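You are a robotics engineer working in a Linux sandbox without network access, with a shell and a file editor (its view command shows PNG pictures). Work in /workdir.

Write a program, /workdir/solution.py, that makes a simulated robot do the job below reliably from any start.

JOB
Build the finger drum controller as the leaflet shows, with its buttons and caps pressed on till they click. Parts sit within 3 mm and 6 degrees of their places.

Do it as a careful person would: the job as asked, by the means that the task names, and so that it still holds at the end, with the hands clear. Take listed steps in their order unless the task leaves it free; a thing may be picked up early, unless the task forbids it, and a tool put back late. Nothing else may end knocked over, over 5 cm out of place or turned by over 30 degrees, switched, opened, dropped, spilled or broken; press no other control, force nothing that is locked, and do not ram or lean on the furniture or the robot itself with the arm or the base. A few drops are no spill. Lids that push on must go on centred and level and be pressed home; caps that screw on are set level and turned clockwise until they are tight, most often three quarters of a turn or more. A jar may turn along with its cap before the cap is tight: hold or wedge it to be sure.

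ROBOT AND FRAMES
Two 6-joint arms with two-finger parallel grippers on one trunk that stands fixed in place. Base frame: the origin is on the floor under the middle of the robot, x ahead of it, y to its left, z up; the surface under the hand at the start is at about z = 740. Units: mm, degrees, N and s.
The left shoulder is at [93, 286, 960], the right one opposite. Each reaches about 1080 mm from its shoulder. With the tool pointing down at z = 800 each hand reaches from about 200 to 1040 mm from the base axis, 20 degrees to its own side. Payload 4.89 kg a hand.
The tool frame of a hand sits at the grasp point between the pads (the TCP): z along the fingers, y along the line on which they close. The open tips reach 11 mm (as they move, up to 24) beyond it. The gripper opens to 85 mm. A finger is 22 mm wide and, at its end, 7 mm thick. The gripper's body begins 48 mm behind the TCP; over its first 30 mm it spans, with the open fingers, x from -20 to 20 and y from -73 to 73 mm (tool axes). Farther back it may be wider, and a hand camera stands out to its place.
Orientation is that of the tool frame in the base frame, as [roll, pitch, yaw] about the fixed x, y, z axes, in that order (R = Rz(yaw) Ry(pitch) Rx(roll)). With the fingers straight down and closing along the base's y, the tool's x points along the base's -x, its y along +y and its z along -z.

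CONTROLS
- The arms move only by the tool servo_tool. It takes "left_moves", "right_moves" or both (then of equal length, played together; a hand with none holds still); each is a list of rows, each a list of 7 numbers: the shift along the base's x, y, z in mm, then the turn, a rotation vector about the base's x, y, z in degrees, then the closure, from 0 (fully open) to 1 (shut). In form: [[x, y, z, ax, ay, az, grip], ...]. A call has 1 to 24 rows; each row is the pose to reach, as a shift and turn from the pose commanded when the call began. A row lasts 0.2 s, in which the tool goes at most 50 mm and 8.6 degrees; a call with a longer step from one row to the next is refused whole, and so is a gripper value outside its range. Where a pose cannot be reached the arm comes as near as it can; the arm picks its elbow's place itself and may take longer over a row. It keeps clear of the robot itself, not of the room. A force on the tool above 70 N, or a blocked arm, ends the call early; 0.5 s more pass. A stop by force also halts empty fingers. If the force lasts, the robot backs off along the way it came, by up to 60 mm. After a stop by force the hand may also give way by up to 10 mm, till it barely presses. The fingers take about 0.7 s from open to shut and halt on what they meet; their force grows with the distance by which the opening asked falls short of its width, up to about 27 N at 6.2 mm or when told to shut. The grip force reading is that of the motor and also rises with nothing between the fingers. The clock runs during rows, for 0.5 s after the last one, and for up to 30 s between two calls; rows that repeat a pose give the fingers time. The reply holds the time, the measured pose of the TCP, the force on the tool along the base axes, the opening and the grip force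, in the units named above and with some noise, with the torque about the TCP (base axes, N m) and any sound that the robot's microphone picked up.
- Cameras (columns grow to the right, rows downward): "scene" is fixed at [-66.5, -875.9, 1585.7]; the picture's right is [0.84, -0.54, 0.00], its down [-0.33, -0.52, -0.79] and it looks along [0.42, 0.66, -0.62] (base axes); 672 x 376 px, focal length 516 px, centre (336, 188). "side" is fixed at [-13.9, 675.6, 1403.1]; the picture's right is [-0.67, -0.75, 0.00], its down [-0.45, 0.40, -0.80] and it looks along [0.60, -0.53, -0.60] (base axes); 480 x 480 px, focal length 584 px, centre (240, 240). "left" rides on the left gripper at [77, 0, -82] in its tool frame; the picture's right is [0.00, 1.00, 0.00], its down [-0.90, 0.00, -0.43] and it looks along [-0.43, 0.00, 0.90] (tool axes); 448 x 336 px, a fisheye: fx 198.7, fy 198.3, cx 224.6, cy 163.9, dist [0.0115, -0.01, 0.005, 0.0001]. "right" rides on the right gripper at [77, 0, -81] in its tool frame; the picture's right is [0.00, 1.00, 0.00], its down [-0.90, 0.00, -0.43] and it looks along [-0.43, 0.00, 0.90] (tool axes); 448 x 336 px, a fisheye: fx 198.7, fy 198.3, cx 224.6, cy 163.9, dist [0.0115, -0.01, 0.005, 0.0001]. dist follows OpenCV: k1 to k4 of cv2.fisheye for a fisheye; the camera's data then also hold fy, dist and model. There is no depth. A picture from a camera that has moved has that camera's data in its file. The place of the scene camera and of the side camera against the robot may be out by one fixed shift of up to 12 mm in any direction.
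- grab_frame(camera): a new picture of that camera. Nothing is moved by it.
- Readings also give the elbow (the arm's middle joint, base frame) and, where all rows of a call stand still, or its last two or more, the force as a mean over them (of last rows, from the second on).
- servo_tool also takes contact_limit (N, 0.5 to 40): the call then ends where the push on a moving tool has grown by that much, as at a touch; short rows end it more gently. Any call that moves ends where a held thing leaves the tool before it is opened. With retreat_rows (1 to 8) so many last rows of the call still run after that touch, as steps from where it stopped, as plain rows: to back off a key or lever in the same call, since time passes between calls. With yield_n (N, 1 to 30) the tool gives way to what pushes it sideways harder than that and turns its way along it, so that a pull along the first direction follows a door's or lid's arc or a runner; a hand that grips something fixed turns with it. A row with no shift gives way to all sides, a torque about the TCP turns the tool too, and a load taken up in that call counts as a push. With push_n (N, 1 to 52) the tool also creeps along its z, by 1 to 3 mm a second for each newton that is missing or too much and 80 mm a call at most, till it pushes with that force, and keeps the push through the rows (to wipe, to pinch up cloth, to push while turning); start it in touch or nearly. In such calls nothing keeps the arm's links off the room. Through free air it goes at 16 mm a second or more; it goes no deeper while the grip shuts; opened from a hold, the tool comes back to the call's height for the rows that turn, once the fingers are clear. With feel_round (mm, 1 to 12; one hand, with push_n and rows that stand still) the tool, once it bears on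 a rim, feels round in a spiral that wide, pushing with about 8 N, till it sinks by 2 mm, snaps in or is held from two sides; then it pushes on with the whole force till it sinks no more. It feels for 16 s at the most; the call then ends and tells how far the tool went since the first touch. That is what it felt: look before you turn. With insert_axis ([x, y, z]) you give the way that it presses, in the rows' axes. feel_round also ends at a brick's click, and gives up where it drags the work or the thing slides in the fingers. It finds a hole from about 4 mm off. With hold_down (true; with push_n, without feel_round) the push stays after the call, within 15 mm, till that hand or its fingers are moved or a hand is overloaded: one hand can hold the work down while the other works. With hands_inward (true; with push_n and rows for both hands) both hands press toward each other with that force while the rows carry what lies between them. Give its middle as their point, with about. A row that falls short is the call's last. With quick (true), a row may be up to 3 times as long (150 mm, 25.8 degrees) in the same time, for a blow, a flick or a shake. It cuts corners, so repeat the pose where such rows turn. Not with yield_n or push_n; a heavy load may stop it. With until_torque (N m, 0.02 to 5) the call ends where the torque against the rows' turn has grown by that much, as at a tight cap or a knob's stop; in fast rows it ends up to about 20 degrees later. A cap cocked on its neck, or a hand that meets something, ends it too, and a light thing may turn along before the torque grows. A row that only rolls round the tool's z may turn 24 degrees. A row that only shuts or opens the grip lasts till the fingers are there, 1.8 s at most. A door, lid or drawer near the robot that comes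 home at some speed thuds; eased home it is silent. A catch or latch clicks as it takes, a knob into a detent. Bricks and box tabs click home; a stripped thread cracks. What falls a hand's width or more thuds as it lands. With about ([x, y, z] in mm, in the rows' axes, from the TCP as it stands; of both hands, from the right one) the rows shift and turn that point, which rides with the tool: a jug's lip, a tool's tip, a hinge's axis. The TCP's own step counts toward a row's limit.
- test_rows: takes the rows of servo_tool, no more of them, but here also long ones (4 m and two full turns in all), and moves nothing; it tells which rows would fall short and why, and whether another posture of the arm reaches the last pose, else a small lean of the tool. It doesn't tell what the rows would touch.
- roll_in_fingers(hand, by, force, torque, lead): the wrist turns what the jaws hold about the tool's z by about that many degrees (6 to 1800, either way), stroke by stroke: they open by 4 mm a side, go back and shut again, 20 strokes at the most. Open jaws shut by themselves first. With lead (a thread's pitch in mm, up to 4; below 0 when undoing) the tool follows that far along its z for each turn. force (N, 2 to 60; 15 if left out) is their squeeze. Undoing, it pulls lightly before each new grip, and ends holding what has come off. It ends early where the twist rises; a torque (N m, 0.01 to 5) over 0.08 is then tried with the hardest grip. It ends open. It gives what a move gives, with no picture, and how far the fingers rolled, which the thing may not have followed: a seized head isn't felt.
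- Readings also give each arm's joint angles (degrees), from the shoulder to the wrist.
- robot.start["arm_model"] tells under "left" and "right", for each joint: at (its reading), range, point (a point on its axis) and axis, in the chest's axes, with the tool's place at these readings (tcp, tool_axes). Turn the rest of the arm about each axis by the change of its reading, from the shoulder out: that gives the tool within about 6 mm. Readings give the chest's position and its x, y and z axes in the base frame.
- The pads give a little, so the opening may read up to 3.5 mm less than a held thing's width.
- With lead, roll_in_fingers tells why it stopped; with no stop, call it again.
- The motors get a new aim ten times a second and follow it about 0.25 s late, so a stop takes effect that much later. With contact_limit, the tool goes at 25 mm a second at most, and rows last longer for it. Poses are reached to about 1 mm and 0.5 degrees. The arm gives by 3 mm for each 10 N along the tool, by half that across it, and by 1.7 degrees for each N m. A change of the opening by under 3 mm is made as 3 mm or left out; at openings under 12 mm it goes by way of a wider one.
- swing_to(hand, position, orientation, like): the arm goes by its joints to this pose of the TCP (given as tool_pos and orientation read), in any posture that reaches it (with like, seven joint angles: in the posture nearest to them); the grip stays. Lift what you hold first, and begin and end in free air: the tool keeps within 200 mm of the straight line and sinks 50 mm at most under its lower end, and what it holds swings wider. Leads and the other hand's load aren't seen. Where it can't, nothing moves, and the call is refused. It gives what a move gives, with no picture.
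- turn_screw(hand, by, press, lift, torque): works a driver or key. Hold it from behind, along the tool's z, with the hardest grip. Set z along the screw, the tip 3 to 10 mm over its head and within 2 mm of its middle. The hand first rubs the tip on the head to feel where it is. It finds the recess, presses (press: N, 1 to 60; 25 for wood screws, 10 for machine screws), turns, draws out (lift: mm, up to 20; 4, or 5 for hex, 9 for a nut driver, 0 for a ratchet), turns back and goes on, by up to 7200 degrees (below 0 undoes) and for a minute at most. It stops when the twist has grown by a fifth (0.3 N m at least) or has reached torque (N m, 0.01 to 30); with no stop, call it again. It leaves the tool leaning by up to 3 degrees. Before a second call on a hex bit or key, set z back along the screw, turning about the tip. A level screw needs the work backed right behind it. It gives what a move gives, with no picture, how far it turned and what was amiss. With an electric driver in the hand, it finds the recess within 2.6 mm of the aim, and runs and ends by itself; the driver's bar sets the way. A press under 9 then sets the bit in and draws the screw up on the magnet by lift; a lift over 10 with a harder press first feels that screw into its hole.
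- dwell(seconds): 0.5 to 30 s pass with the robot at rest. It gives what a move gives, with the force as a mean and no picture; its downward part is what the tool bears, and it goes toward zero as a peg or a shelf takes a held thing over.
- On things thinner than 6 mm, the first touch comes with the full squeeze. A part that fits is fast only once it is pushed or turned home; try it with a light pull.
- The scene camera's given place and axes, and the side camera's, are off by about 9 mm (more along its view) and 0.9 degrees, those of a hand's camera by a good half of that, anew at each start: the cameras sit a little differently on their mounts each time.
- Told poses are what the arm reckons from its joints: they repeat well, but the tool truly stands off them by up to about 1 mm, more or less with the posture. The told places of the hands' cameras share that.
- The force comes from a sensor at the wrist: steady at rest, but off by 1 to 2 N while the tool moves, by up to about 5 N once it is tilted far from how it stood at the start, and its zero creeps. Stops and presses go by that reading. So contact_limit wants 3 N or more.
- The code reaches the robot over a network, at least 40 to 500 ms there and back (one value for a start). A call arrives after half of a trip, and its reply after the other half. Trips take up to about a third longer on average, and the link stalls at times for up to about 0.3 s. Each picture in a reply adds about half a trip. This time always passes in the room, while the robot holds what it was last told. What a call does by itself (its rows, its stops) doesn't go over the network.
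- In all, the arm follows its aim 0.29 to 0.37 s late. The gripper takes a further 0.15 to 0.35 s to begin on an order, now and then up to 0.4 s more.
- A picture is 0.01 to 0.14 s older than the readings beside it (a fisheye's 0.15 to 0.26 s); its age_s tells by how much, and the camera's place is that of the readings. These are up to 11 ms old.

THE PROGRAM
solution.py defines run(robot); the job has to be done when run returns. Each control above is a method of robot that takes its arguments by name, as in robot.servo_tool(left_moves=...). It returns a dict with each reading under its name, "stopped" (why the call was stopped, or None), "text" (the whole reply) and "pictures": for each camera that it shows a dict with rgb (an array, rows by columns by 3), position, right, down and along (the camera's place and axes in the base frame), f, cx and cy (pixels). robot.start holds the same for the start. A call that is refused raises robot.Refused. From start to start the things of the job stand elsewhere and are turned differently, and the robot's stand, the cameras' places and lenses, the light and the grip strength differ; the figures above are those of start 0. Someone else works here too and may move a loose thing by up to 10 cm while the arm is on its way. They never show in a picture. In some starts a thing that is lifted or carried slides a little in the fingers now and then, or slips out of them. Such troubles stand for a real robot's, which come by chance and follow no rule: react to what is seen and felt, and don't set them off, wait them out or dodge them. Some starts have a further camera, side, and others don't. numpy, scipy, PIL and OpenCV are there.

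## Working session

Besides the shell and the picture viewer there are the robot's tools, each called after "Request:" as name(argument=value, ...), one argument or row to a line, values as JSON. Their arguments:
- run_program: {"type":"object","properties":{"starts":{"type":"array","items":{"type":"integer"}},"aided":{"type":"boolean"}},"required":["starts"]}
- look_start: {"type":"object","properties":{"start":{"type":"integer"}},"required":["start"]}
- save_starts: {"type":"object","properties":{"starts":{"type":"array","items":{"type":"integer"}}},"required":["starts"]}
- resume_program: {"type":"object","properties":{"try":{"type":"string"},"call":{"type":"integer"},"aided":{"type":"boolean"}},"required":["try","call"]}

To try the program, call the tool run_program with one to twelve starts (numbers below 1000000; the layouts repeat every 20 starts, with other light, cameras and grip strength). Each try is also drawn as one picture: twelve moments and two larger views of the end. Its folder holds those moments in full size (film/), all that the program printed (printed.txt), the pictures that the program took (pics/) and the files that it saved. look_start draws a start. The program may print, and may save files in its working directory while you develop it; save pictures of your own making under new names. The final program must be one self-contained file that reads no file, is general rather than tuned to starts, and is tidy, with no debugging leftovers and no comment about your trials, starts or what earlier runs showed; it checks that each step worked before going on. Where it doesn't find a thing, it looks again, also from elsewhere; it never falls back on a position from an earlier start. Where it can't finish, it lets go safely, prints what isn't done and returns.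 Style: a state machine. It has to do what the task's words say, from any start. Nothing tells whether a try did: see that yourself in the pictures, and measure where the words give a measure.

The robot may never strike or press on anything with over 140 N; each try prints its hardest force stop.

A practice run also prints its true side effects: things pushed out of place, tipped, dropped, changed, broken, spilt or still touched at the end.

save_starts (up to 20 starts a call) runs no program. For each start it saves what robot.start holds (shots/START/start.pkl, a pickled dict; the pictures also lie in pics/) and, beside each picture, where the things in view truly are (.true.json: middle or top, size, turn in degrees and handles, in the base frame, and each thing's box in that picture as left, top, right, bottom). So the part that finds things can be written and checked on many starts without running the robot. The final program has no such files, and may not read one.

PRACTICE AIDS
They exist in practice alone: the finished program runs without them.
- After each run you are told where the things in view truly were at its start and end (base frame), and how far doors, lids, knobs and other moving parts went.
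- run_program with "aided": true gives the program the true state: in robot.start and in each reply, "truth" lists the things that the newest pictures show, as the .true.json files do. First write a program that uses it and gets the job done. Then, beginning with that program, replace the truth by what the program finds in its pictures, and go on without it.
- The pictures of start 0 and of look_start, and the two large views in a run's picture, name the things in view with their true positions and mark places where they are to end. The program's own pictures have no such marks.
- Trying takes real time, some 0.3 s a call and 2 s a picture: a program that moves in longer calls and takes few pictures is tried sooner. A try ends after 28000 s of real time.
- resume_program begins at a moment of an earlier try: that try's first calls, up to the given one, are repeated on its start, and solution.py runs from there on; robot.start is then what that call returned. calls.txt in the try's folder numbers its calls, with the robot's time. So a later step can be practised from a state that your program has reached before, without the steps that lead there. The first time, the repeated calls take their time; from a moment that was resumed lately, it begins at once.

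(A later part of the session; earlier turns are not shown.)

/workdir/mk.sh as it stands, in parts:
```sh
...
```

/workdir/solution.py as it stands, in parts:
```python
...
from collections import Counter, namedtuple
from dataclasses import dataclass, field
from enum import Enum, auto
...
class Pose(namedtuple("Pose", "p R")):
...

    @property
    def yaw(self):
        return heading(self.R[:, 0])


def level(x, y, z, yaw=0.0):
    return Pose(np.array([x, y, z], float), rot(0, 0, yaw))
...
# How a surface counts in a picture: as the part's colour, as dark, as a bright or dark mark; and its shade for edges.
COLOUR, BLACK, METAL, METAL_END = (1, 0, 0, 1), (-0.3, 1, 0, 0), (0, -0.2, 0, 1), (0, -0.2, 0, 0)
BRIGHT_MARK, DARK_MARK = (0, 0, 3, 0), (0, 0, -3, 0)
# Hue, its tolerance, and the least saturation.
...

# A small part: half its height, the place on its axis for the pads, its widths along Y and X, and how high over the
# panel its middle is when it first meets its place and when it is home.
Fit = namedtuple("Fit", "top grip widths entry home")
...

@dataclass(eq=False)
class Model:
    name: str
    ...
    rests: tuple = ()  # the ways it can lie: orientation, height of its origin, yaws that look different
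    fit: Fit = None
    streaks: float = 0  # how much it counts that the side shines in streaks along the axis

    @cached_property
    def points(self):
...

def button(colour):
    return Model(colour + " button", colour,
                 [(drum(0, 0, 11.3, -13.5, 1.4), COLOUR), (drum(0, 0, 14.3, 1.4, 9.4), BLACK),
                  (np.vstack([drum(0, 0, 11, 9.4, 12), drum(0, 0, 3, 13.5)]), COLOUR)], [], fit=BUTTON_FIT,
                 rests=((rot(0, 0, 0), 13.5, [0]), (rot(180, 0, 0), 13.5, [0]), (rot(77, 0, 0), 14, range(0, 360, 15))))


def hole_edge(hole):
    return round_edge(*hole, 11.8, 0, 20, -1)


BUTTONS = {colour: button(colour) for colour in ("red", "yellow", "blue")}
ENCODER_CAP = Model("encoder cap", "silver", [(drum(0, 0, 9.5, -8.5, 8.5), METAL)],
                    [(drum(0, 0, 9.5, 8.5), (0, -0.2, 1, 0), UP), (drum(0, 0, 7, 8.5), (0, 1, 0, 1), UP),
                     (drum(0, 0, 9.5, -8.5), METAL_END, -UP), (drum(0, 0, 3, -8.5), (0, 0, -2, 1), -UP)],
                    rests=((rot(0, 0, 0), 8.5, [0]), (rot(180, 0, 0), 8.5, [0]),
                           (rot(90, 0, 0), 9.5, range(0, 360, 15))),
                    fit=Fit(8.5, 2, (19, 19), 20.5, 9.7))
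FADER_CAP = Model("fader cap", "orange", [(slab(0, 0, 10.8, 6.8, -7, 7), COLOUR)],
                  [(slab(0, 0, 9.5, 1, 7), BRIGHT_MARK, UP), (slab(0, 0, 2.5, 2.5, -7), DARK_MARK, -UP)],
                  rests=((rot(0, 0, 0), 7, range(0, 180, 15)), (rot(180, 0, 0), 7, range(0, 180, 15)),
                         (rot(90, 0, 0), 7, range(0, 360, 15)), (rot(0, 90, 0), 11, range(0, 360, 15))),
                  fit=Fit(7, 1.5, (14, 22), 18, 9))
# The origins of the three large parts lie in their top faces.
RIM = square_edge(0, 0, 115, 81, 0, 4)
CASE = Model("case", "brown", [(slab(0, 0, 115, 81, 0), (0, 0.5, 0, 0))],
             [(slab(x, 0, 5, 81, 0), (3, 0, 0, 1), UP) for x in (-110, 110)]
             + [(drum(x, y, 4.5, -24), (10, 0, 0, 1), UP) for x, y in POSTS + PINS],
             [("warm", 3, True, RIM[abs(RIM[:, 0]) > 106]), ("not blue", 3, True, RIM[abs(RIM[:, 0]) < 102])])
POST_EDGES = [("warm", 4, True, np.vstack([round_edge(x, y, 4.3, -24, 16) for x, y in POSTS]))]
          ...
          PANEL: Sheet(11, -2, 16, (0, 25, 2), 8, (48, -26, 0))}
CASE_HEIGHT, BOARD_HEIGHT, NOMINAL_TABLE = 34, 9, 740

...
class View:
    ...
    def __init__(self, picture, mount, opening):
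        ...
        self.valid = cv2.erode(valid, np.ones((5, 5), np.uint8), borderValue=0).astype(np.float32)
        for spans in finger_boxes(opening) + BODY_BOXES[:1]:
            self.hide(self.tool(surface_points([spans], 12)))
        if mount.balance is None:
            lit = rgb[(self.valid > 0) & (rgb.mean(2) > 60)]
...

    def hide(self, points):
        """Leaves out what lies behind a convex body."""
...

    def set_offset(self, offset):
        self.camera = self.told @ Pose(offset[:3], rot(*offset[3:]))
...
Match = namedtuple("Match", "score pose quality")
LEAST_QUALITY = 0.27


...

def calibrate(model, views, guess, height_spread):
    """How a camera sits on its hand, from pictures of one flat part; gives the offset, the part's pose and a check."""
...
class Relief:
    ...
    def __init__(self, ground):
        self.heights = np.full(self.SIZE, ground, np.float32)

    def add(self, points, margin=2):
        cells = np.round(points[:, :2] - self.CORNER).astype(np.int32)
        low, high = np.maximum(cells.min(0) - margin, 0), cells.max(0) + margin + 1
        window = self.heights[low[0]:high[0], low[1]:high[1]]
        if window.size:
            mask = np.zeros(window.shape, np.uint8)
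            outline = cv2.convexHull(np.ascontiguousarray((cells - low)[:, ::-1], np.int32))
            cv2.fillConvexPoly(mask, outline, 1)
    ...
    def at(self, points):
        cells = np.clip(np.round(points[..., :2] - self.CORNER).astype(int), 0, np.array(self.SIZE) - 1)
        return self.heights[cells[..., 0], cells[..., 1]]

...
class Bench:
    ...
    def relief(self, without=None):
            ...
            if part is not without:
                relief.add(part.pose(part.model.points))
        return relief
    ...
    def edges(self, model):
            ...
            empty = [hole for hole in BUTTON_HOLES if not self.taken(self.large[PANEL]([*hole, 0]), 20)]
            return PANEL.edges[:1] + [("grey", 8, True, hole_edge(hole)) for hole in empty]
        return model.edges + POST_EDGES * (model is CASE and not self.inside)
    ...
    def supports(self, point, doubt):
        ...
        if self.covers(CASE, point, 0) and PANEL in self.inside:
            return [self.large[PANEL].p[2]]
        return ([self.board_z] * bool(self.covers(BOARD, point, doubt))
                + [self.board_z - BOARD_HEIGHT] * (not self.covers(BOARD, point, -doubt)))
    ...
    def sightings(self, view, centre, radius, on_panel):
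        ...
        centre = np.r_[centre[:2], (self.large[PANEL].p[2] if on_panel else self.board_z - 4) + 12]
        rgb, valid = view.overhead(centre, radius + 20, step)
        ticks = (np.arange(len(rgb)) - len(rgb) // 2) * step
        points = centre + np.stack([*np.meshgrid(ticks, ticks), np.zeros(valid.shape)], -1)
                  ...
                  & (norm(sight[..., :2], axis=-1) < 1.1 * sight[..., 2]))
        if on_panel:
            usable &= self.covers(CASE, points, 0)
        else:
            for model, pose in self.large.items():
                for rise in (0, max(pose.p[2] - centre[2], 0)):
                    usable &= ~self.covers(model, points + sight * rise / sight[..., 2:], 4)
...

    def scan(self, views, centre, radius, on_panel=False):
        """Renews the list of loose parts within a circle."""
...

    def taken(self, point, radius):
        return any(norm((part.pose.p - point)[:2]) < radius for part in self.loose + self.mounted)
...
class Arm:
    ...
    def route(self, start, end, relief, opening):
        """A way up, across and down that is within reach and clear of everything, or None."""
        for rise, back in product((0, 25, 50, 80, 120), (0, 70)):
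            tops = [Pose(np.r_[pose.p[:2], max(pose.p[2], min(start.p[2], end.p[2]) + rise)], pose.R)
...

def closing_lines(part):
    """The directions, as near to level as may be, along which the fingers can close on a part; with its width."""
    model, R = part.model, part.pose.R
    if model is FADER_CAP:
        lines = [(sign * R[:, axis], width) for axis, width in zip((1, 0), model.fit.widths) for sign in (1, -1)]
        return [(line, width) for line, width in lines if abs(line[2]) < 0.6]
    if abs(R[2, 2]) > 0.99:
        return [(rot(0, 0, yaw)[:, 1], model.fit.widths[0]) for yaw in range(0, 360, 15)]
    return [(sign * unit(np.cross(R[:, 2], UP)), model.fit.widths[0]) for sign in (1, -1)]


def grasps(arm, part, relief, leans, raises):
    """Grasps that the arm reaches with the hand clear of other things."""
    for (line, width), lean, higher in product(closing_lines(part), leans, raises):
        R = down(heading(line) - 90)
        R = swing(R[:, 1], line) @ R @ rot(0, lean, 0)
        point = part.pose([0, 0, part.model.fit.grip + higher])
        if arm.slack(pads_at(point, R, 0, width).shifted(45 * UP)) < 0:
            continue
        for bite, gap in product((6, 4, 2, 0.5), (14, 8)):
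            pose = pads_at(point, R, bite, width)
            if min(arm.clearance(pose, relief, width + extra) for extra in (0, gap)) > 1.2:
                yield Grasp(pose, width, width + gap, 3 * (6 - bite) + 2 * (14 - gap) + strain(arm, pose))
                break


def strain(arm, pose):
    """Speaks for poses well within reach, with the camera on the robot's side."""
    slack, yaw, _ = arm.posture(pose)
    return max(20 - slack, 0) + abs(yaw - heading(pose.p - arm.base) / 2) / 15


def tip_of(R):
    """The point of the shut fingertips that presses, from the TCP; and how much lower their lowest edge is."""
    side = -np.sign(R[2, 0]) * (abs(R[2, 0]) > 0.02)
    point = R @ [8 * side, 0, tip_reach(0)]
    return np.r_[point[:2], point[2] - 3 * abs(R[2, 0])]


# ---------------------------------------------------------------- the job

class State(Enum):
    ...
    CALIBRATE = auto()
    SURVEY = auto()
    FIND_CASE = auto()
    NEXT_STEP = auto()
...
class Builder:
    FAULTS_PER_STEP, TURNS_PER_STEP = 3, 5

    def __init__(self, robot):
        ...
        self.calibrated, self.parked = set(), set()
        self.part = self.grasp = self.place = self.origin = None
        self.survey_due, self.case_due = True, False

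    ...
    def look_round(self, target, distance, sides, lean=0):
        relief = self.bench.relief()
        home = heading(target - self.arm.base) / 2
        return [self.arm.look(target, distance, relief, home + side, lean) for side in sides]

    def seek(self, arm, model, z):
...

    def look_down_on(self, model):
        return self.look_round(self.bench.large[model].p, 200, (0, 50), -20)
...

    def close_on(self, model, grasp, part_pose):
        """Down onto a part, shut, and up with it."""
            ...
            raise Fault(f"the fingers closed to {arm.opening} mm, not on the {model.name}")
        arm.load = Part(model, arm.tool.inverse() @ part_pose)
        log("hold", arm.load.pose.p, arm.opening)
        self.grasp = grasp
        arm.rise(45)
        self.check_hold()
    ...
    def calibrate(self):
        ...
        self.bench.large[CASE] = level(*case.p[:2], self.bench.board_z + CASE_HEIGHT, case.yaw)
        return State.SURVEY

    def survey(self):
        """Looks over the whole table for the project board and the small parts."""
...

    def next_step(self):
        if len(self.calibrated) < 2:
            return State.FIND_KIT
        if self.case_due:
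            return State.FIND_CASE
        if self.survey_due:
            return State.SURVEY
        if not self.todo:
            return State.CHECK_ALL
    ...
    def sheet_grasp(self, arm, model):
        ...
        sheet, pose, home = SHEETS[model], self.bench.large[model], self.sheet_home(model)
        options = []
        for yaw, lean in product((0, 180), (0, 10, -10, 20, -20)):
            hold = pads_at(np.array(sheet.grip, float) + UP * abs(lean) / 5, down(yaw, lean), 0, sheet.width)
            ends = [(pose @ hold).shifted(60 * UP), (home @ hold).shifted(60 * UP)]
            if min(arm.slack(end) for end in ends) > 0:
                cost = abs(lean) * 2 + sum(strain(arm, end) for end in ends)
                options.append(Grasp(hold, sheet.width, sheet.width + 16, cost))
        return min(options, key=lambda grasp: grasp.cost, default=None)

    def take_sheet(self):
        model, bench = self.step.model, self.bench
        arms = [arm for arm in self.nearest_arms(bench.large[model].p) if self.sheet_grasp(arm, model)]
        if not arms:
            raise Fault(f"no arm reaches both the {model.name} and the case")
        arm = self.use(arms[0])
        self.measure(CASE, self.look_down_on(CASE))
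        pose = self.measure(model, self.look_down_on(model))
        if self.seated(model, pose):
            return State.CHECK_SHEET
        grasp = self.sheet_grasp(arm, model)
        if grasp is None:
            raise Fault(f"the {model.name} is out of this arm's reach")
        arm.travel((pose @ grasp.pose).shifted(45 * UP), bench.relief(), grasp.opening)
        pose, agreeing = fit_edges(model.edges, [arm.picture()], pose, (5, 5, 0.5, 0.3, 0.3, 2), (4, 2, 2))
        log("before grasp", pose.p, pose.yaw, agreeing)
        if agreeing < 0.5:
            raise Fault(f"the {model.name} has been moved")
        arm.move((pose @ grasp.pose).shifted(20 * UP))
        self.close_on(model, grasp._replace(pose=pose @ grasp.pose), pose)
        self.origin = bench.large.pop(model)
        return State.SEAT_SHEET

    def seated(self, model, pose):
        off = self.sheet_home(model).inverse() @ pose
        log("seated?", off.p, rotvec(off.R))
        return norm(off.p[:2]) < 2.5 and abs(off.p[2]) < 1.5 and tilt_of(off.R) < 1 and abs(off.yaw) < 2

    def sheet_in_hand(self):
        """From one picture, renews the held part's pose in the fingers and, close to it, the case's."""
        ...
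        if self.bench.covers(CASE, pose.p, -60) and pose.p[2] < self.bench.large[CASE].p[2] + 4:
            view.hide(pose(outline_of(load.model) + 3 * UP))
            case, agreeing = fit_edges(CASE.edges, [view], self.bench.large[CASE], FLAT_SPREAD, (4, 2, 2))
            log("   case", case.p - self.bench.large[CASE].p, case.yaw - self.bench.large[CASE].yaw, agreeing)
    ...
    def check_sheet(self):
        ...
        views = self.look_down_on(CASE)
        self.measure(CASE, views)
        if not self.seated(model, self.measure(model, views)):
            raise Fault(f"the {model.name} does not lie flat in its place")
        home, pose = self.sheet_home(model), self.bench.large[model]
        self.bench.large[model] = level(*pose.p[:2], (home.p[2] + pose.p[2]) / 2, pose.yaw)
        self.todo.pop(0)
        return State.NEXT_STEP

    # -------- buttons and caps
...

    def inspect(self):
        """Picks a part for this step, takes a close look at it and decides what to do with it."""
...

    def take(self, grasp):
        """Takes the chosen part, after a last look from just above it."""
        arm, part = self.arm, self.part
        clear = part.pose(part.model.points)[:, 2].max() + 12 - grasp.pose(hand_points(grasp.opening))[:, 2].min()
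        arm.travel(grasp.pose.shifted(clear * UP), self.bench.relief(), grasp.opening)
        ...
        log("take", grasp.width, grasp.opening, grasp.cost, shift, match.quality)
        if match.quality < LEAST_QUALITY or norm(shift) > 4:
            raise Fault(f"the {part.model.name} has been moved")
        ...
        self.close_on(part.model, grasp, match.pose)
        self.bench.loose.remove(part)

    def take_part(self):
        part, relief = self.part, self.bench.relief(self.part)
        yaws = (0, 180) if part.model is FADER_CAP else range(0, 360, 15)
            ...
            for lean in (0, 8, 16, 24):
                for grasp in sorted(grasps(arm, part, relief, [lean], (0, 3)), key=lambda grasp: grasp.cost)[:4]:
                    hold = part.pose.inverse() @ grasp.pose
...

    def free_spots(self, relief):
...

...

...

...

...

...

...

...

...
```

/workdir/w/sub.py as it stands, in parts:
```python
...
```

```bash
cd /workdir; cat > w/e.py <<'E'
from sub import *
# ---------------- p1
sub(p1,"from dataclasses import","from copy import copy\nfrom dataclasses import")
sub(p1,"COLOUR, BLACK, METAL, METAL_END = (1, 0, 0, 1), (-0.3, 1, 0, 0), (0, -0.2, 0, 1), (0, -0.2, 0, 0)\n",
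       "COLOUR, BLACK, METAL, METAL_END = (1, 0, 0, 1), (-0.3, 1, 0, 0), (0, -0.2, 0, 1), (0, 0.3, 0, 0)\n")
between(p1,"\n# A small part: half its height","@dataclass(eq=False)\nclass Model",'''# A small part: half its height, and how high over the panel its middle is when it first meets its place and at home.
Fit = namedtuple("Fit", "top entry home")
# A way to pinch a part: the axis along which the fingers close (None: across its round side), its width there, and
# the points for the pads to bear on, drawn into its middle plane.
Pinch = namedtuple("Pinch", "axis width patch")


''')
sub(p1,"""    fit: Fit = None
""","""    fit: Fit = None
    pinches: tuple = ()
    least_quality: float = 0.27  # of a match that counts as a sighting
""")
between(p1,"def button(colour):","def hole_edge",'''def button(colour):
    return Model(colour + " button", colour,
                 [(drum(0, 0, 11.3, -13.5, 1.4), COLOUR), (drum(0, 0, 14.3, 1.4, 9.4), BLACK),
                  (np.vstack([drum(0, 0, 11, 9.4, 12), drum(0, 0, 3, 13.5)]), COLOUR)], [],
                 rests=((rot(0, 0, 0), 13.5, [0]), (rot(180, 0, 0), 13.5, [0]), (rot(77, 0, 0), 14, range(0, 360, 15))),
                 fit=Fit(13.5, 13.5, -1.2),
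                 pinches=(Pinch(None, 29, box([0], [0], np.arange(1.5, 10))), Pinch(2, 27, drum(0, 0, 2, 0, count=4))))


''')
between(p1,"ENCODER_CAP = Model(","# The origins of the three",'''ENCODER_CAP = Model("encoder cap", "silver", [(drum(0, 0, 9.5, -8.5, 8.5), METAL)],
                    [(drum(0, 0, 9.5, 8.5), (0, -0.2, 1, 0), UP), (drum(0, 0, 7, 8.5), (0, 1, 0, 1), UP),
                     (drum(0, 0, 9.5, -8.5), METAL_END, -UP), (drum(0, 0, 3, -8.5), (0, 1, -2, 1), -UP)],
                    rests=((rot(0, 0, 0), 8.5, [0]), (rot(180, 0, 0), 8.5, [0]),
                           (rot(90, 0, 0), 9.5, range(0, 360, 15))),
                    fit=Fit(8.5, 20.5, 9.7), least_quality=0.16, streaks=0.8,
                    pinches=(Pinch(None, 19, box([0], [0], np.linspace(-8, 8, 13))),
                             Pinch(2, 17, box(range(-6, 7, 3), range(-6, 7, 3), [0]))))
FADER_CAP = Model("fader cap", "orange", [(slab(0, 0, 10.8, 6.8, -7, 7), COLOUR)],
                  [(slab(0, 0, 9.5, 1, 7), BRIGHT_MARK, UP), (slab(0, 0, 2.5, 2.5, -7), DARK_MARK, -UP)],
                  rests=((rot(0, 0, 0), 7, range(0, 180, 15)), (rot(180, 0, 0), 7, range(0, 180, 15)),
                         (rot(90, 0, 0), 7, range(0, 360, 15)), (rot(0, 90, 0), 11, range(0, 360, 15))),
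                  fit=Fit(7, 18, 9),
                  pinches=(Pinch(1, 14, box(range(-9, 10, 3), [0], range(-6, 7, 3))),
                           Pinch(0, 22, box([0], range(-6, 7, 3), range(-6, 7, 3))),
                           Pinch(2, 14, box(range(-9, 10, 3), range(-6, 7, 3), [0]))))
''')
sub(p1,"LEAST_QUALITY = 0.27\n","")
between(p1,"    def hide(self, points):","    def set_offset",'''    def without(self, *bodies):
        """The same view, with what lies behind these convex bodies left out."""
        view = copy(self)
        view.valid = self.valid.copy()
        for points in bodies:
            outline = cv2.convexHull(self.project(points).astype(np.int32))
            cv2.fillConvexPoly(view.valid, outline, 0)
            cv2.polylines(view.valid, [outline], True, 0, 3)
        return view

''')
sub(p1,"""        for spans in finger_boxes(opening) + BODY_BOXES[:1]:
            self.hide(self.tool(surface_points([spans], 12)))
""","""        hand = [self.tool(surface_points([spans], 12)) for spans in finger_boxes(opening) + BODY_BOXES[:1]]
        self.valid = self.without(*hand).valid
""")
sub(p1,"def calibrate(model, views,",'''def locate_leaning(model, views, guess):
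    """The likeliest poses of a flat part that may lean on something, near a level guess."""
    matcher = Matcher(model, views, guess.p, 35, 2.5)
    starts = [matcher.match(rot(x, y, 0) @ rot(0, 0, yaw) @ guess.R, guess.p[2] + dz)
              for x, y, yaw, dz in product((-16, 0, 16), (-16, 0, 16), (0, 180), (-12, 0, 12))]
    moves = [(0, 0, 5, 0), (7, 0, 0, 0), (0, 7, 0, 0), (0, 0, 0, 7)]
    return [matcher.polish(start, moves, (1, 1, 0.5, 0.25)).pose
            for start in sorted(starts, key=lambda match: -match.score)[:4]]


def calibrate(model, views,''')
# ---------------- p2
sub(p2,"""        self.heights = np.full(self.SIZE, ground, np.float32)
""","""        self.heights = np.full(self.SIZE, ground, np.float32)
        self.ground = ground

    def raised(self, height):
        \"\"\"The same, as if things of this height stood everywhere.\"\"\"
        relief = copy(self)
        relief.ground += height
        return relief
""")
sub(p2,"        return self.heights[cells[..., 0], cells[..., 1]]","        return np.maximum(self.heights[cells[..., 0], cells[..., 1]], self.ground)")
sub(p2,"""            return PANEL.edges[:1] + [("grey", 8, True, hole_edge(hole)) for hole in empty]""",
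"""            outline = ("grey", 8, PANEL not in self.inside, PANEL.edges[0][3])
            return [outline] + [("grey", 8, True, hole_edge(hole)) for hole in empty]""")
sub(p2,"""            return [self.large[PANEL].p[2]]
""","""            return [self.large[PANEL].p[2] + dz for dz in PANEL_SUPPORTS]
""")
sub(p1,"CASE_HEIGHT, BOARD_HEIGHT,","""# A loose part on the panel stands on its face, sits in a hole either way up, or lies on the buttons' rims.
PANEL_SUPPORTS = (0, -14.7, -4, 8)
CASE_HEIGHT, BOARD_HEIGHT,""")
sub(p2,"""        rgb, valid = view.overhead(centre, radius + 20, step)
""","""        if on_panel:
            fixed = [slab(0, 25, 40, 4, 0, 14)] + [drum(x, y, 3.5, 0, 12) for x, y in ENCODERS + [FADER]]
            view = view.without(*map(self.large[PANEL], fixed), *[part.points for part in self.mounted])
        rgb, valid = view.overhead(centre, radius + 20, step)
""")
between(p2,"    def scan(self,","    def taken(",'''    def scan(self, views, centre, radius, renew=0):
        """Adds the loose parts seen within a circle; those known within the smaller one have to be seen anew."""
        def close_views(point):
            cube = point + slab(0, 0, 10, 10, 0)
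            seeing = sorted((view for view in views if view.sees(cube) == 1), key=lambda v: norm(v.camera.p - point))
            return [view for view in seeing[:4] if norm(view.camera.p - point) < 1.5 * norm(seeing[0].camera.p - point)]

        renewed = [part for part in self.loose if norm((part.pose.p - centre)[:2]) < renew and close_views(part.pose.p)]
        self.loose = [part for part in self.loose if part not in renewed]
        guesses = [(part.model, part.pose.p) for part in renewed]
        guesses += [guess for view in views for guess in self.sightings(view, centre, radius, False)]
        if PANEL in self.inside and self.covers(CASE, centre, 25):
            guesses += [guess for view in views for guess in self.sightings(view, centre, radius, True)]
        tried = []
        for model, point in sorted(guesses, key=lambda guess: guess[0] is ENCODER_CAP):
            seeing = close_views(point)
            if not seeing or self.taken(point, 14) or any(m is model and norm((p - point)[:2]) < 8 for m, p in tried):
                continue
            tried.append((model, point))
            match = self.recognise(model, seeing, point)
            if (match.quality > model.least_quality and not self.taken(match.pose.p, 14)
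                    and abs(self.board.inverse()(match.pose.p)[0]) < 460):
                log("   found", model.name, match.pose.p.round(), tilt_of(match.pose.R), match.quality, len(seeing))
                self.loose.append(Part(model, match.pose))

''')
sub(p2,"""    @property
    def upright(self):""","""    @property
    def points(self):
        return self.pose(self.model.points)

    @property
    def upright(self):""")
sub(p2,"relief.add(part.pose(part.model.points))","relief.add(part.points)")
sub(p2,"""        for rise, back in product((0, 25, 50, 80, 120), (0, 70)):""","""        relief = relief.raised(BOARD_HEIGHT + 27)  # a part may have been moved into the way
        for rise, back in product((0, 12, 25, 50, 80, 120), (0, 70)):""")
# ---------------- p3
between(p3,"def closing_lines(part):","def strain(",'''def closing_lines(part):
    """The directions, about level, along which the fingers can close on a part; with its width and where they bear."""
    R = part.pose.R
    for axis, width, patch in part.model.pinches:
        if axis is not None:
            lines = [R[:, axis]]
        elif abs(R[2, 2]) > 0.99:
            lines = [rot(0, 0, yaw)[:, 1] for yaw in range(0, 180, 15)]
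        else:
            lines = [unit(np.cross(R[:, 2], UP))]
        yield from ((sign * line, width, part.pose(patch)) for line in lines for sign in (1, -1) if abs(line[2]) < 0.6)


def righting(part, R):
    """How far a hand that takes a part at this orientation can right it, and at which lean it then sets it down.

    Rank 0 is upright, 1 onto its side, and 2 just to another place.
    """
    x, y, z = part.pose.R[:, 2] @ R
    upright = np.degrees(np.arctan2(-x, -z))
    if abs(y) < 0.3 and -68 < upright < 30:
        return 0, upright
    if abs(y) < 0.3 and tilt_of(part.pose.R) > 135 and -68 < upright + 90 < 0:
        return 1, upright + 90
    return 2, lean_of(R)


def lean_of(R):
    return np.degrees(np.arcsin(-R[2, 0]))


def room_under(pose, width, part, R):
    """How much higher than a held part the hand ends, once it is turned to this orientation."""
    return (hand_points(width) @ R[2]).min() - (pose.inverse()(part.points) @ R[2]).min()


def grasps(arm, part, relief, leans, turning=False):
    """For each way to close and each lean, the firmest grasp that the arm reaches with the hand clear of things."""
    for (line, width, patch), lean in product(closing_lines(part), leans):
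        R = down(heading(line) - 90)
        R = swing(R[:, 1], line) @ R @ rot(0, -lean, 0)
        middle = patch.mean(0)
        if arm.slack(pads_at(middle, R, 0, width).shifted(45 * UP)) < 0:
            continue
        attitudes = [R, down(0, righting(part, R)[1])] if turning else [R]
        x, _, z = ((patch - middle) @ R).T
        options = []
        for side, bite in product(range(-8, 9, 2), np.arange(6, -6.1, -1)):
            borne = (abs(x - side) < 9.5) & (z < bite - 1.4)
            if borne.sum() >= 4:
                pose = pads_at(middle + side * R[:, 0], R, bite, width)
                room = min(room_under(pose, width, part, attitude) for attitude in attitudes)
                if room > 1.3:
                    options.append((30 * (1 - borne.mean()) + abs(side) + 2 * max(4 - room, 0), pose))
        for cost, pose in sorted(options, key=lambda option: option[0]):
            gaps = (gap for gap in (14, 8, 5) if arm.clearance(pose, relief, width + gap) > 1.2)
            if arm.clearance(pose, relief, width) > 1.2 and (gap := next(gaps, 0)):
                yield Grasp(pose, width, width + gap, cost + 2 * (14 - gap) + strain(arm, pose))
                break


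''')
sub(p3,"FAULTS_PER_STEP, TURNS_PER_STEP = 3, 5","FAULTS_PER_STEP, TURNS_PER_STEP = 6, 8")
sub(p3,"""        self.part = self.grasp = self.place = self.origin = None
""","""        self.part = self.grasp = self.place = self.origin = self.lost_at = None
        self.setbacks = []  # where small parts were not found or not taken
""")
between(p3,"    def look_down_on(self, model):","    def close_on(",'''    def look_down_on(self, model, distance=200):
        return self.look_round(self.bench.large[model].p, distance, (-50, 10) if self.doubt % 2 else (0, 50), -20)

    def measure_case(self, views):
        """Finds the case near where it was; once it is covered, by what lies in it."""
        bench, guess = self.bench, self.bench.large[CASE]
        edges, spread = bench.edges(CASE), (5, 5, 1, 0.003, 0.003, 3)
        pose, agreeing = fit_edges(edges, views, guess, spread, (6, 3, 2, 2))
        if agreeing < 0.7 or norm(pose.p - guess.p) > 3 or not bench.inside:
            face = ([CASE] + bench.inside)[-1]
            rough = locate(face, views, level(*bench.large[face].p, guess.yaw), 140, range(0, 360, 6)).pose
            reversed_by_sight = face is not CASE and abs(wrap(rough.yaw - guess.yaw)) > 90
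            rough = level(*rough.p[:2], guess.p[2], rough.yaw + 180 * reversed_by_sight)
            pose, agreeing = fit_edges(edges, views, rough, spread, (6, 3, 2, 2))
        log("measure case", pose.p, pose.yaw, tilt_of(pose.R), agreeing)
        if agreeing < 0.5:
            if not bench.inside:
                self.seek(self.arm, CASE, guess.p[2])
            raise Fault("the case was not where it had been")
        bench.place(CASE, pose)

    def measure_sheet(self, model, views):
        """Finds a flat part near where it was, lying level or leaning on something."""
        bench, guess = self.bench, self.bench.large[model]

        def fit(pose):
            return fit_edges(bench.edges(model), views, pose, (8, 8, 10, 5, 5, 4), (6, 4, 2, 2))

        pose, agreeing = fit(guess)
        if agreeing < 0.7 or norm(pose.p - guess.p) > 3:
            rough = locate(model, views, level(*guess.p[:2], bench.board_z + 18, guess.yaw), 170, range(0, 360, 6),
                           (-12, 12)).pose
            pose, agreeing = fit(rough)
            if agreeing < 0.8:
                fits = [(pose, agreeing)] + [fit(start) for start in locate_leaning(model, views, rough)]
                pose, agreeing = max(fits, key=lambda found: found[1])
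        log("measure", model.name, pose.p, pose.yaw, tilt_of(pose.R), agreeing)
        if agreeing < 0.5:
            self.seek(self.arm, model, guess.p[2])
            raise Fault(f"the {model.name} was not where it had been")
        bench.large[model] = pose
        return pose

''')
between(p3,"    def survey(self):","    def next_step(self):",'''    def look_along(self, board, row, columns=(370, 220, 70)):
        """Pictures along the project board, this far behind its middle line."""
        views = []
        for arm in sorted((self.left, self.right), key=lambda arm: arm is not self.arm):
            self.use(arm)
            views += [arm.look(board([-np.sign(arm.base[1]) * x, row, 0]), 260, self.bench.relief(), 0, -15)
                      for x in columns]
        return views

    def find_board(self):
        bench = self.bench
        ends = [bench.large[model].p for model in (PANEL, CIRCUIT)]
        guess = level(*np.mean(ends, 0)[:2], bench.board_z, heading(ends[1] - ends[0])) @ level(0, -47, 0)
        views = self.look_along(guess, -150 + 40 * (self.doubt % 3))
        matcher = Matcher(BOARD, views, guess.p, 70, 3)
        best = best_of(matcher.match(rot(0, 0, yaw) @ guess.R, bench.board_z) for yaw in range(-15, 16, 3))
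        best = matcher.polish(best, [(0, 0, 1.5, 0)])
        log("board", best.pose.p, best.pose.yaw, best.quality)
        if best.quality < 0.02:
            raise Fault("the project board's edges are not in sight")
        bench.board = best.pose
        bench.scan(views, bench.board([0, -110, 0]), 560)
        return State.SEARCH

    def setbacks_at(self, part):
        return sum(norm((part.pose.p - point)[:2]) < 12 for point in self.setbacks)

    def missing(self):
        """The small parts that are still needed and not in sight."""
        return (Counter(step.model for step in self.todo if step.model not in SHEETS)
                - Counter(part.model for part in self.bench.loose if self.setbacks_at(part) < 2))

    def search(self):
        """Looks for small parts, from one place after another, till none is missing."""
        bench, odd = self.bench, self.doubt % 2
        lost_at, self.lost_at, self.search_due = self.lost_at, None, False
        for point in ([lost_at, bench.large[CASE].p] if lost_at is not None else []):
            if self.missing():
                self.use(self.nearest_arms(point)[0])
                bench.scan(self.look_round(point, 210, (-50, 50, 135 - 270 * odd), -5), point, 190)
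        for row in (30, -140, -260):
            if self.missing():
                views = self.look_along(bench.board, row + 30 * odd, (410, 270, 130, 0) if odd else (370, 220, 70))
                bench.scan(views, bench.board([0, -110, 0]), 560)
        if self.missing():
            case = bench.large[CASE].p
            self.use(self.nearest_arms(case)[0])
            bench.scan(self.look_round(case, 190, (-110, -35, 35, 110), 5), case, 190)
        log("search", *[f"\\n   {p.model.name} {p.pose.p.round()} {tilt_of(p.pose.R):.0f}" for p in bench.loose])
        return State.NEXT_STEP

    def find_case(self):
        self.use(self.nearest_arms(self.bench.large[CASE].p)[0])
        self.measure_case(self.look_down_on(CASE, 240))
        self.case_due = False
        return State.NEXT_STEP

''')
sub(p3,"    SURVEY = auto()\n","    FIND_BOARD = auto()\n    SEARCH = auto()\n")
sub(p3,"self.survey_due, self.case_due = True, False","self.search_due = self.case_due = False")
sub(p3,"        return State.SURVEY\n\n    def look_along","        return State.FIND_BOARD\n\n    def look_along")
sub(p3,"""        if self.case_due:
            return State.FIND_CASE
        if self.survey_due:
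            return State.SURVEY
""","""        if self.bench.board is None:
            return State.FIND_BOARD
        if self.case_due:
            return State.FIND_CASE
        if self.search_due:
            return State.SEARCH
""")
between(p3,"        self.measure(CASE, self.look_down_on(CASE))\n        pose = self.measure(model,","        grasp = self.sheet_grasp(arm, model)\n        if grasp is None",
'''        pose = self.measure_sheet(model, self.look_down_on(model))
        if self.seated(model, pose):
            return State.CHECK_SHEET
        if not bench.covers(CASE, pose(outline_of(model)), 0).any():
            self.measure_case(self.look_down_on(CASE))
            if self.origin is None or tilt_of(pose.R) < 1.5:
                self.origin = pose
''')
sub(p3,"        self.origin = bench.large.pop(model)\n","        del bench.large[model]\n")
sub(p3,"""            view.hide(pose(outline_of(load.model) + 3 * UP))
""","""            view = view.without(pose(outline_of(load.model) + 3 * UP))
""")
sub(p3,"""        self.measure(CASE, views)
        if not self.seated(model, self.measure(model, views)):""","""        self.measure_case(views)
        if not self.seated(model, self.measure_sheet(model, views)):""")
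sub(p3,"""(home.p[2] + pose.p[2]) / 2, pose.yaw)
        self.todo.pop(0)
""","""(home.p[2] + pose.p[2]) / 2, pose.yaw)
        self.origin = None
        self.todo.pop(0)
""")
between(p3,"    def inspect(self):","    def take(self, grasp):",'''    def choose_part(self):
        """The part to go on with: one that has strayed onto the panel, else the one that is easiest to take."""
        bench, model = self.bench, self.step.model
        parts = [part for part in bench.loose if part.model is model]
        if not parts:
            raise Fault(f"no {model.name} is in sight")
        if self.part in parts:
            return self.part
        return min(parts, key=lambda part: 3 * tilt_of(part.pose.R) + norm(part.pose.p - self.part_home(self.step).p)
                   + 700 * self.setbacks_at(part) - 1000 * bench.covers(CASE, part.pose.p, 0))

    def inspect(self):
        """Takes a close look at a part for this step and decides what to do with it."""
        bench, model, home = self.bench, self.step.model, self.part_home(self.step)
        self.part = self.choose_part()
        where = self.part.pose.p
        arm = self.use(self.nearest_arms(0.75 * where + 0.25 * home.p)[0])
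        views = self.look_round(where, 165, (30, -60) if self.doubt % 2 else (45, -45), 5)
        bench.scan(views, where, 60, renew=60)
        near = [part for part in bench.loose if part.model is model and norm((part.pose.p - where)[:2]) < 35]
        if not near:
            self.lost_at = where
            raise Fault(f"the {model.name} is no longer where it was")
        part = self.part = min(near, key=lambda part: norm(part.pose.p - where))
        if not part.upright or model is FADER_CAP or self.doubt:
            views += self.look_round(part.pose.p, 165, (-135, 135), 12)
            part.pose = bench.recognise(model, views, part.pose.p).pose
        matcher = Matcher(model, views, part.pose.p, 7, 0.6)
        resting = matcher.polish(matcher.match(part.pose.R, part.pose.p[2]), [(0, 0, 6, 0)])
        askew = matcher.polish(resting, [(0, 0, 0, 3), (10, 0, 0, 0), (0, 10, 0, 0), (0, 0, 6, 0)], (1, 1, 0.4))
        change = askew.pose @ resting.pose.inverse()
        leaning = askew.score > 1.12 * resting.score and (
            tilt_of(change.R) > 12 or abs(askew.pose.p[2] - resting.pose.p[2]) > 3)
        part.pose = askew.pose if leaning else resting.pose
        log("inspect", model.name, part.pose.p, tilt_of(part.pose.R), part.pose.yaw, resting.quality, askew.quality,
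            tilt_of(change.R), leaning)
        off = home.inverse() @ part.pose
        turned = model is FADER_CAP and abs(wrap(2 * off.yaw)) > 30
        if norm(off.p[:2]) > 4 or off.p[2] > 5 or tilt_of(off.R) > 12 or turned:
            return State.TAKE_PART if part.upright else State.TURN_OVER
        # It has come to its place by itself and needs only the press.
        poses = [Pose(home.p + 60 * UP, down(heading(home.p - arm.base), lean)) for lean in (0, 10, 20)]
        arm.travel(max(poses, key=lambda pose: min(arm.slack(pose), 5)), bench.relief(), 0)
        bench.loose.remove(part)
        return State.PRESS

''')
sub(p3,"part.pose(part.model.points)[:, 2].max() + 12","part.points[:, 2].max() + 12")
sub(p3,"match.quality < LEAST_QUALITY or","match.quality < 0.8 * part.model.least_quality or")
sub(p3,"""        self.bench.loose.remove(part)

    def take_part""","""
    def take_part""")
sub(p3,"""        arm.load = Part(model, arm.tool.inverse() @ part_pose)
""","""        arm.load = Part(model, arm.tool.inverse() @ part_pose)
        self.bench.large.pop(model, None)
        self.bench.loose = [part for part in self.bench.loose if part is not self.part]
""")
sub(p3,"        del bench.large[model]\n","")
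sub(p3,"grasps(arm, part, relief, [lean], (0, 3))","grasps(arm, part, relief, [lean])")
between(p3,"    def free_spots(","    def set_down(self, pose):",'''    def free_spots(self, relief):
        """Level places with room round them; those in front of the case come first."""
        bench = self.bench
        spots = bench.board(np.vstack([box(range(-340, 341, 20), range(-115, 101, 20), [0]),
                                       box(range(-340, 341, 20), range(-270, -209, 20), [-BOARD_HEIGHT])]))
        ring = np.vstack([drum(0, 0, radius, 0) for radius in range(0, 49, 8)])
        spots = spots[relief.at(spots[:, None] + ring).max(1) < spots[:, 2] + 1]
        return spots[np.argsort(norm(spots - bench.large[CASE].p + [150, 0, 0], axis=1))][::3]

    def set_down_pose(self, arm, held, opening, lean, relief):
        """The tool's pose for setting a held part down on a free spot with the hand at this lean, or None."""
        spots, options = self.free_spots(relief), []
        for yaw in range(-165, 180, 30):
            R = down(yaw, lean)
            top = R @ held.pose.R[:, 2]
            foot = np.r_[(R @ held.pose.p)[:2], (held.points @ R[2]).min()]
            for rank, spot in enumerate(spots):
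                pose = Pose(spot - foot, R)
                again = pads_at(spot + 60 * UP, down(heading(-top), 28), 0, 0) if abs(top[2]) < 0.7 else pose
                if (min(arm.slack(pose), arm.slack(pose.shifted(70 * UP)), arm.slack(again) - 15) > 5
                        and arm.clearance(pose, relief, opening) > 1.2
                        and arm.clearance(pose.shifted(UP), relief, opening + 16) > 1.2):
                    options.append((rank / 4 + strain(arm, pose) + strain(arm, again), pose))
                    break
        return min(options, key=lambda option: option[0], default=(0, None))[1]

''')
between(p3,"        self.spots = self.free_spots(relief)\n        options = []","    def insert(self):",'''        options = []
        for arm in (self.left, self.right):
            for grasp in grasps(arm, part, relief, (28, 15, 0, -15), turning=True):
                rank, lean = righting(part, grasp.pose.R)
                options.append((100 * rank + grasp.cost + abs(lean) / 3 + 25 * (arm is not self.arm), arm, grasp, lean))
        tried = Counter()
        for cost, arm, grasp, lean in sorted(options, key=lambda option: option[0]):
            tried[arm, round(lean)] += 1
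            held = Part(part.model, grasp.pose.inverse() @ part.pose)
            if tried[arm, round(lean)] < 3 and (pose := self.set_down_pose(arm, held, grasp.width, lean, relief)):
                log("turn over", arm.side, cost, lean_of(grasp.pose.R), lean, pose.p, heading(-pose.R[:, 0]))
                self.use(arm)
                self.take(grasp)
                self.set_down(pose)
                return State.NEXT_STEP
        raise Fault(f"no way to take the {part.model.name}")

    def align(self):
        """From one picture, renews the panel's pose and that of the part in the fingers."""
        arm, load, bench = self.arm, self.arm.load, self.bench
        self.check_hold()
        view = arm.picture()
        expected, known = view.tool @ load.pose, bench.large[PANEL]
        match = Matcher(load.model, [view], expected.p, 8, 0.5).match(expected.R, expected.p[2])
        panel, agreeing = fit_edges(bench.edges(PANEL), [view.without(expected(load.model.points))], known,
                                    (3, 3, 0.5, 0.02, 0.02, 0.7), (6, 3, 2, 2))
        slid = view.tool.R[:, 0] @ (match.pose.p - expected.p) * (match.quality > 0.15)
        log("align panel", panel.p - known.p, wrap(panel.yaw - known.yaw), agreeing,
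            "part", view.tool.R.T @ (match.pose.p - expected.p), match.quality)
        if agreeing < 0.35:
            self.case_due = True
            raise Fault("the top panel is not where it was")
        if abs(slid) > 3.5:
            raise Fault(f"the {load.model.name} has slipped in the fingers")
        bench.place(CASE, level(*panel.p[:2], known.p[2], panel.yaw) @ known.inverse() @ bench.large[CASE])
        load.pose = Pose(load.pose.p * [1, 0, 1] + [slid, 0, 0], load.pose.R)

''')
sub(p3,"""            arm.lower(tool_at(deepest).p[2])
            height = arm.tool.p[2] - tool_at(0).p[2]
            log("lowered", height, deepest, entry)
            if height > entry - 5:
                arm.feel_in(4, 10)
                height = arm.tool.p[2] - tool_at(0).p[2]
                log("felt", height, arm.tool.p - tool_at(0).p)
            self.check_hold()
            if height < entry - 5:
                self.part = Part(arm.load.model, self.part_home(self.step, self.place))
                self.let_go(self.grasp.width + 8, fit.top + 14)
                return State.PRESS
            arm.rise(8)
        raise""","""            touched = arm.lower(tool_at(deepest).p[2])
            self.check_hold()
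            log("lowered", arm.tool.p[2] - tool_at(0).p[2], deepest, entry)
            if arm.tool.p[2] > tool_at(entry - 5).p[2]:
                arm.feel_in(4, 10)
                log("felt", arm.tool.p[2] - tool_at(0).p[2], arm.tool.p - tool_at(0).p)
            elif touched:
                arm.lower(arm.aim.p[2] - 6, limit=13)
                log("pushed", arm.tool.p[2] - tool_at(0).p[2])
            if arm.clicks or arm.tool.p[2] < tool_at(entry - 5).p[2]:
                self.let_go(self.grasp.width + 8, fit.top + 14)
                return State.PRESS
            arm.rise(8)
        self.case_due = True
        raise""")
sub(p3,"""        relief = self.bench.relief()
        arm.travel(tool_at(max(entry + 10, 22 + fit.top - fit.home + 8 * (entry > 12))), relief)
""","""        relief = self.bench.relief()
        arm.travel(tool_at(max(entry + 10, 22 + fit.top - fit.home + 8 * (entry > 12))), relief)
        arm.clicks = 0
""")
between(p3,"    def press(self):","    def give_up(self):",'''    def press(self):
        """Presses a part that sits in its place till it clicks."""
        arm, part = self.arm, Part(self.step.model, self.part_home(self.step))
        home = Pose(part.pose([0, 0, part.model.fit.top]) - tip_of(arm.aim.R), arm.aim.R)
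        arm.grip(0)
        arm.move(home.shifted(9 * UP))
        for force in (12, 22, 30):
            arm.lower(home.p[2] - 14, limit=force)
            proud = arm.tool.p[2] - home.p[2]
            log("pressed", force, proud, arm.clicks)
            arm.move(home.shifted(max(proud + 4, 5) * UP))
            if arm.clicks and proud < 1.5 or abs(proud) > 5:
                break
        arm.rise(25)
        clicked, arm.clicks = arm.clicks, 0
        if abs(proud) > 3 or not clicked and not self.in_place(part, self.look_round(part.pose.p, 165, (45, -45), 5)):
            self.lost_at = part.pose.p
            raise Fault(f"the {part.model.name} is not home")
        self.bench.mounted.append(part)
        self.todo.pop(0)
        self.part = None
        return State.NEXT_STEP

    @staticmethod
    def in_place(part, views):
        match = Matcher(part.model, views, part.pose.p, 6, 0.7).match(part.pose.R, part.pose.p[2])
        log("check", part.model.name, match.pose.p - part.pose.p, match.quality)
        return match.quality > 0.7 * part.model.least_quality and norm(match.pose.p - part.pose.p) < 3

    # -------- the end, and trouble

    def check_all(self):
        bench = self.bench
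        self.use(self.nearest_arms(bench.large[CASE].p)[0])
        views = self.look_round(bench.large[CASE].p, 200, (-60, 0, 60), -15)
        self.measure_case(views)
        amiss = [part for part in bench.mounted if not self.in_place(part, views)]
        if not amiss:
            return State.FINISH
        self.todo = [step for step in STEPS for part in amiss
                     if step.model is part.model and norm(self.part_home(step).p - part.pose.p) < 5]
        bench.mounted = [part for part in bench.mounted if part not in amiss]
        self.lost_at = amiss[0].pose.p
        raise Fault(f"the {amiss[0].model.name} is not seen in its place")

    def recover(self):
        """Frees the hand without dropping anything, and goes on from what is seen."""
        arm, bench = self.arm, self.bench
        if self.part and not arm.load:
            self.setbacks.append(self.part.pose.p)
        self.part = None
        arm.grip(85 * (1 - arm.closure))
        if arm.load and arm.opening > 5:
            self.put_back()
            return State.NEXT_STEP
        if arm.load:
            fallen, arm.load = Part(arm.load.model, arm.tool @ arm.load.pose), None
            where = np.r_[fallen.pose.p[:2], bench.board_z + 25]
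            if fallen.model in SHEETS:
                bench.large[fallen.model] = level(*where, fallen.pose.yaw)
            else:
                self.lost_at = where
        elif arm.closure == 1 and arm.opening > 5:
            arm.grip(min(arm.opening + 10, 85))
        self.search_due = bool(bench.board and self.todo and self.step.model in self.missing())
        arm.rise(max(bench.board_z + 115 - arm.aim.p[2], 2))
        return State.NEXT_STEP

    def put_back(self):
        arm, model = self.arm, self.arm.load.model
        arm.rise(max(self.bench.board_z + 105 - arm.aim.p[2], 2))
        self.grasp = self.grasp._replace(width=arm.opening)
        relief = self.bench.relief()
        if model in SHEETS:
            pose = self.origin @ arm.load.pose.inverse()
            arm.travel(pose.shifted(45 * UP), relief)
            arm.lower(pose.p[2] - 2, rate=2)
            self.let_go(arm.opening + 16)
            self.bench.large[model] = self.origin
            return
        pose = self.set_down_pose(arm, arm.load, arm.opening, lean_of(arm.aim.R), relief)
        if pose is None:
            raise Fault(f"no room to set the {model.name} down")
        self.set_down(pose)

''')
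E
cd w; python3 e.py; cd ..; sh mk.sh; grep -n "survey_due\|self.measure(\|\.hide(\|fit.grip\|fit.widths\|LEAST" solution.py; python3 --version
```

```text
1724 solution.py
Python 3.13.15
```

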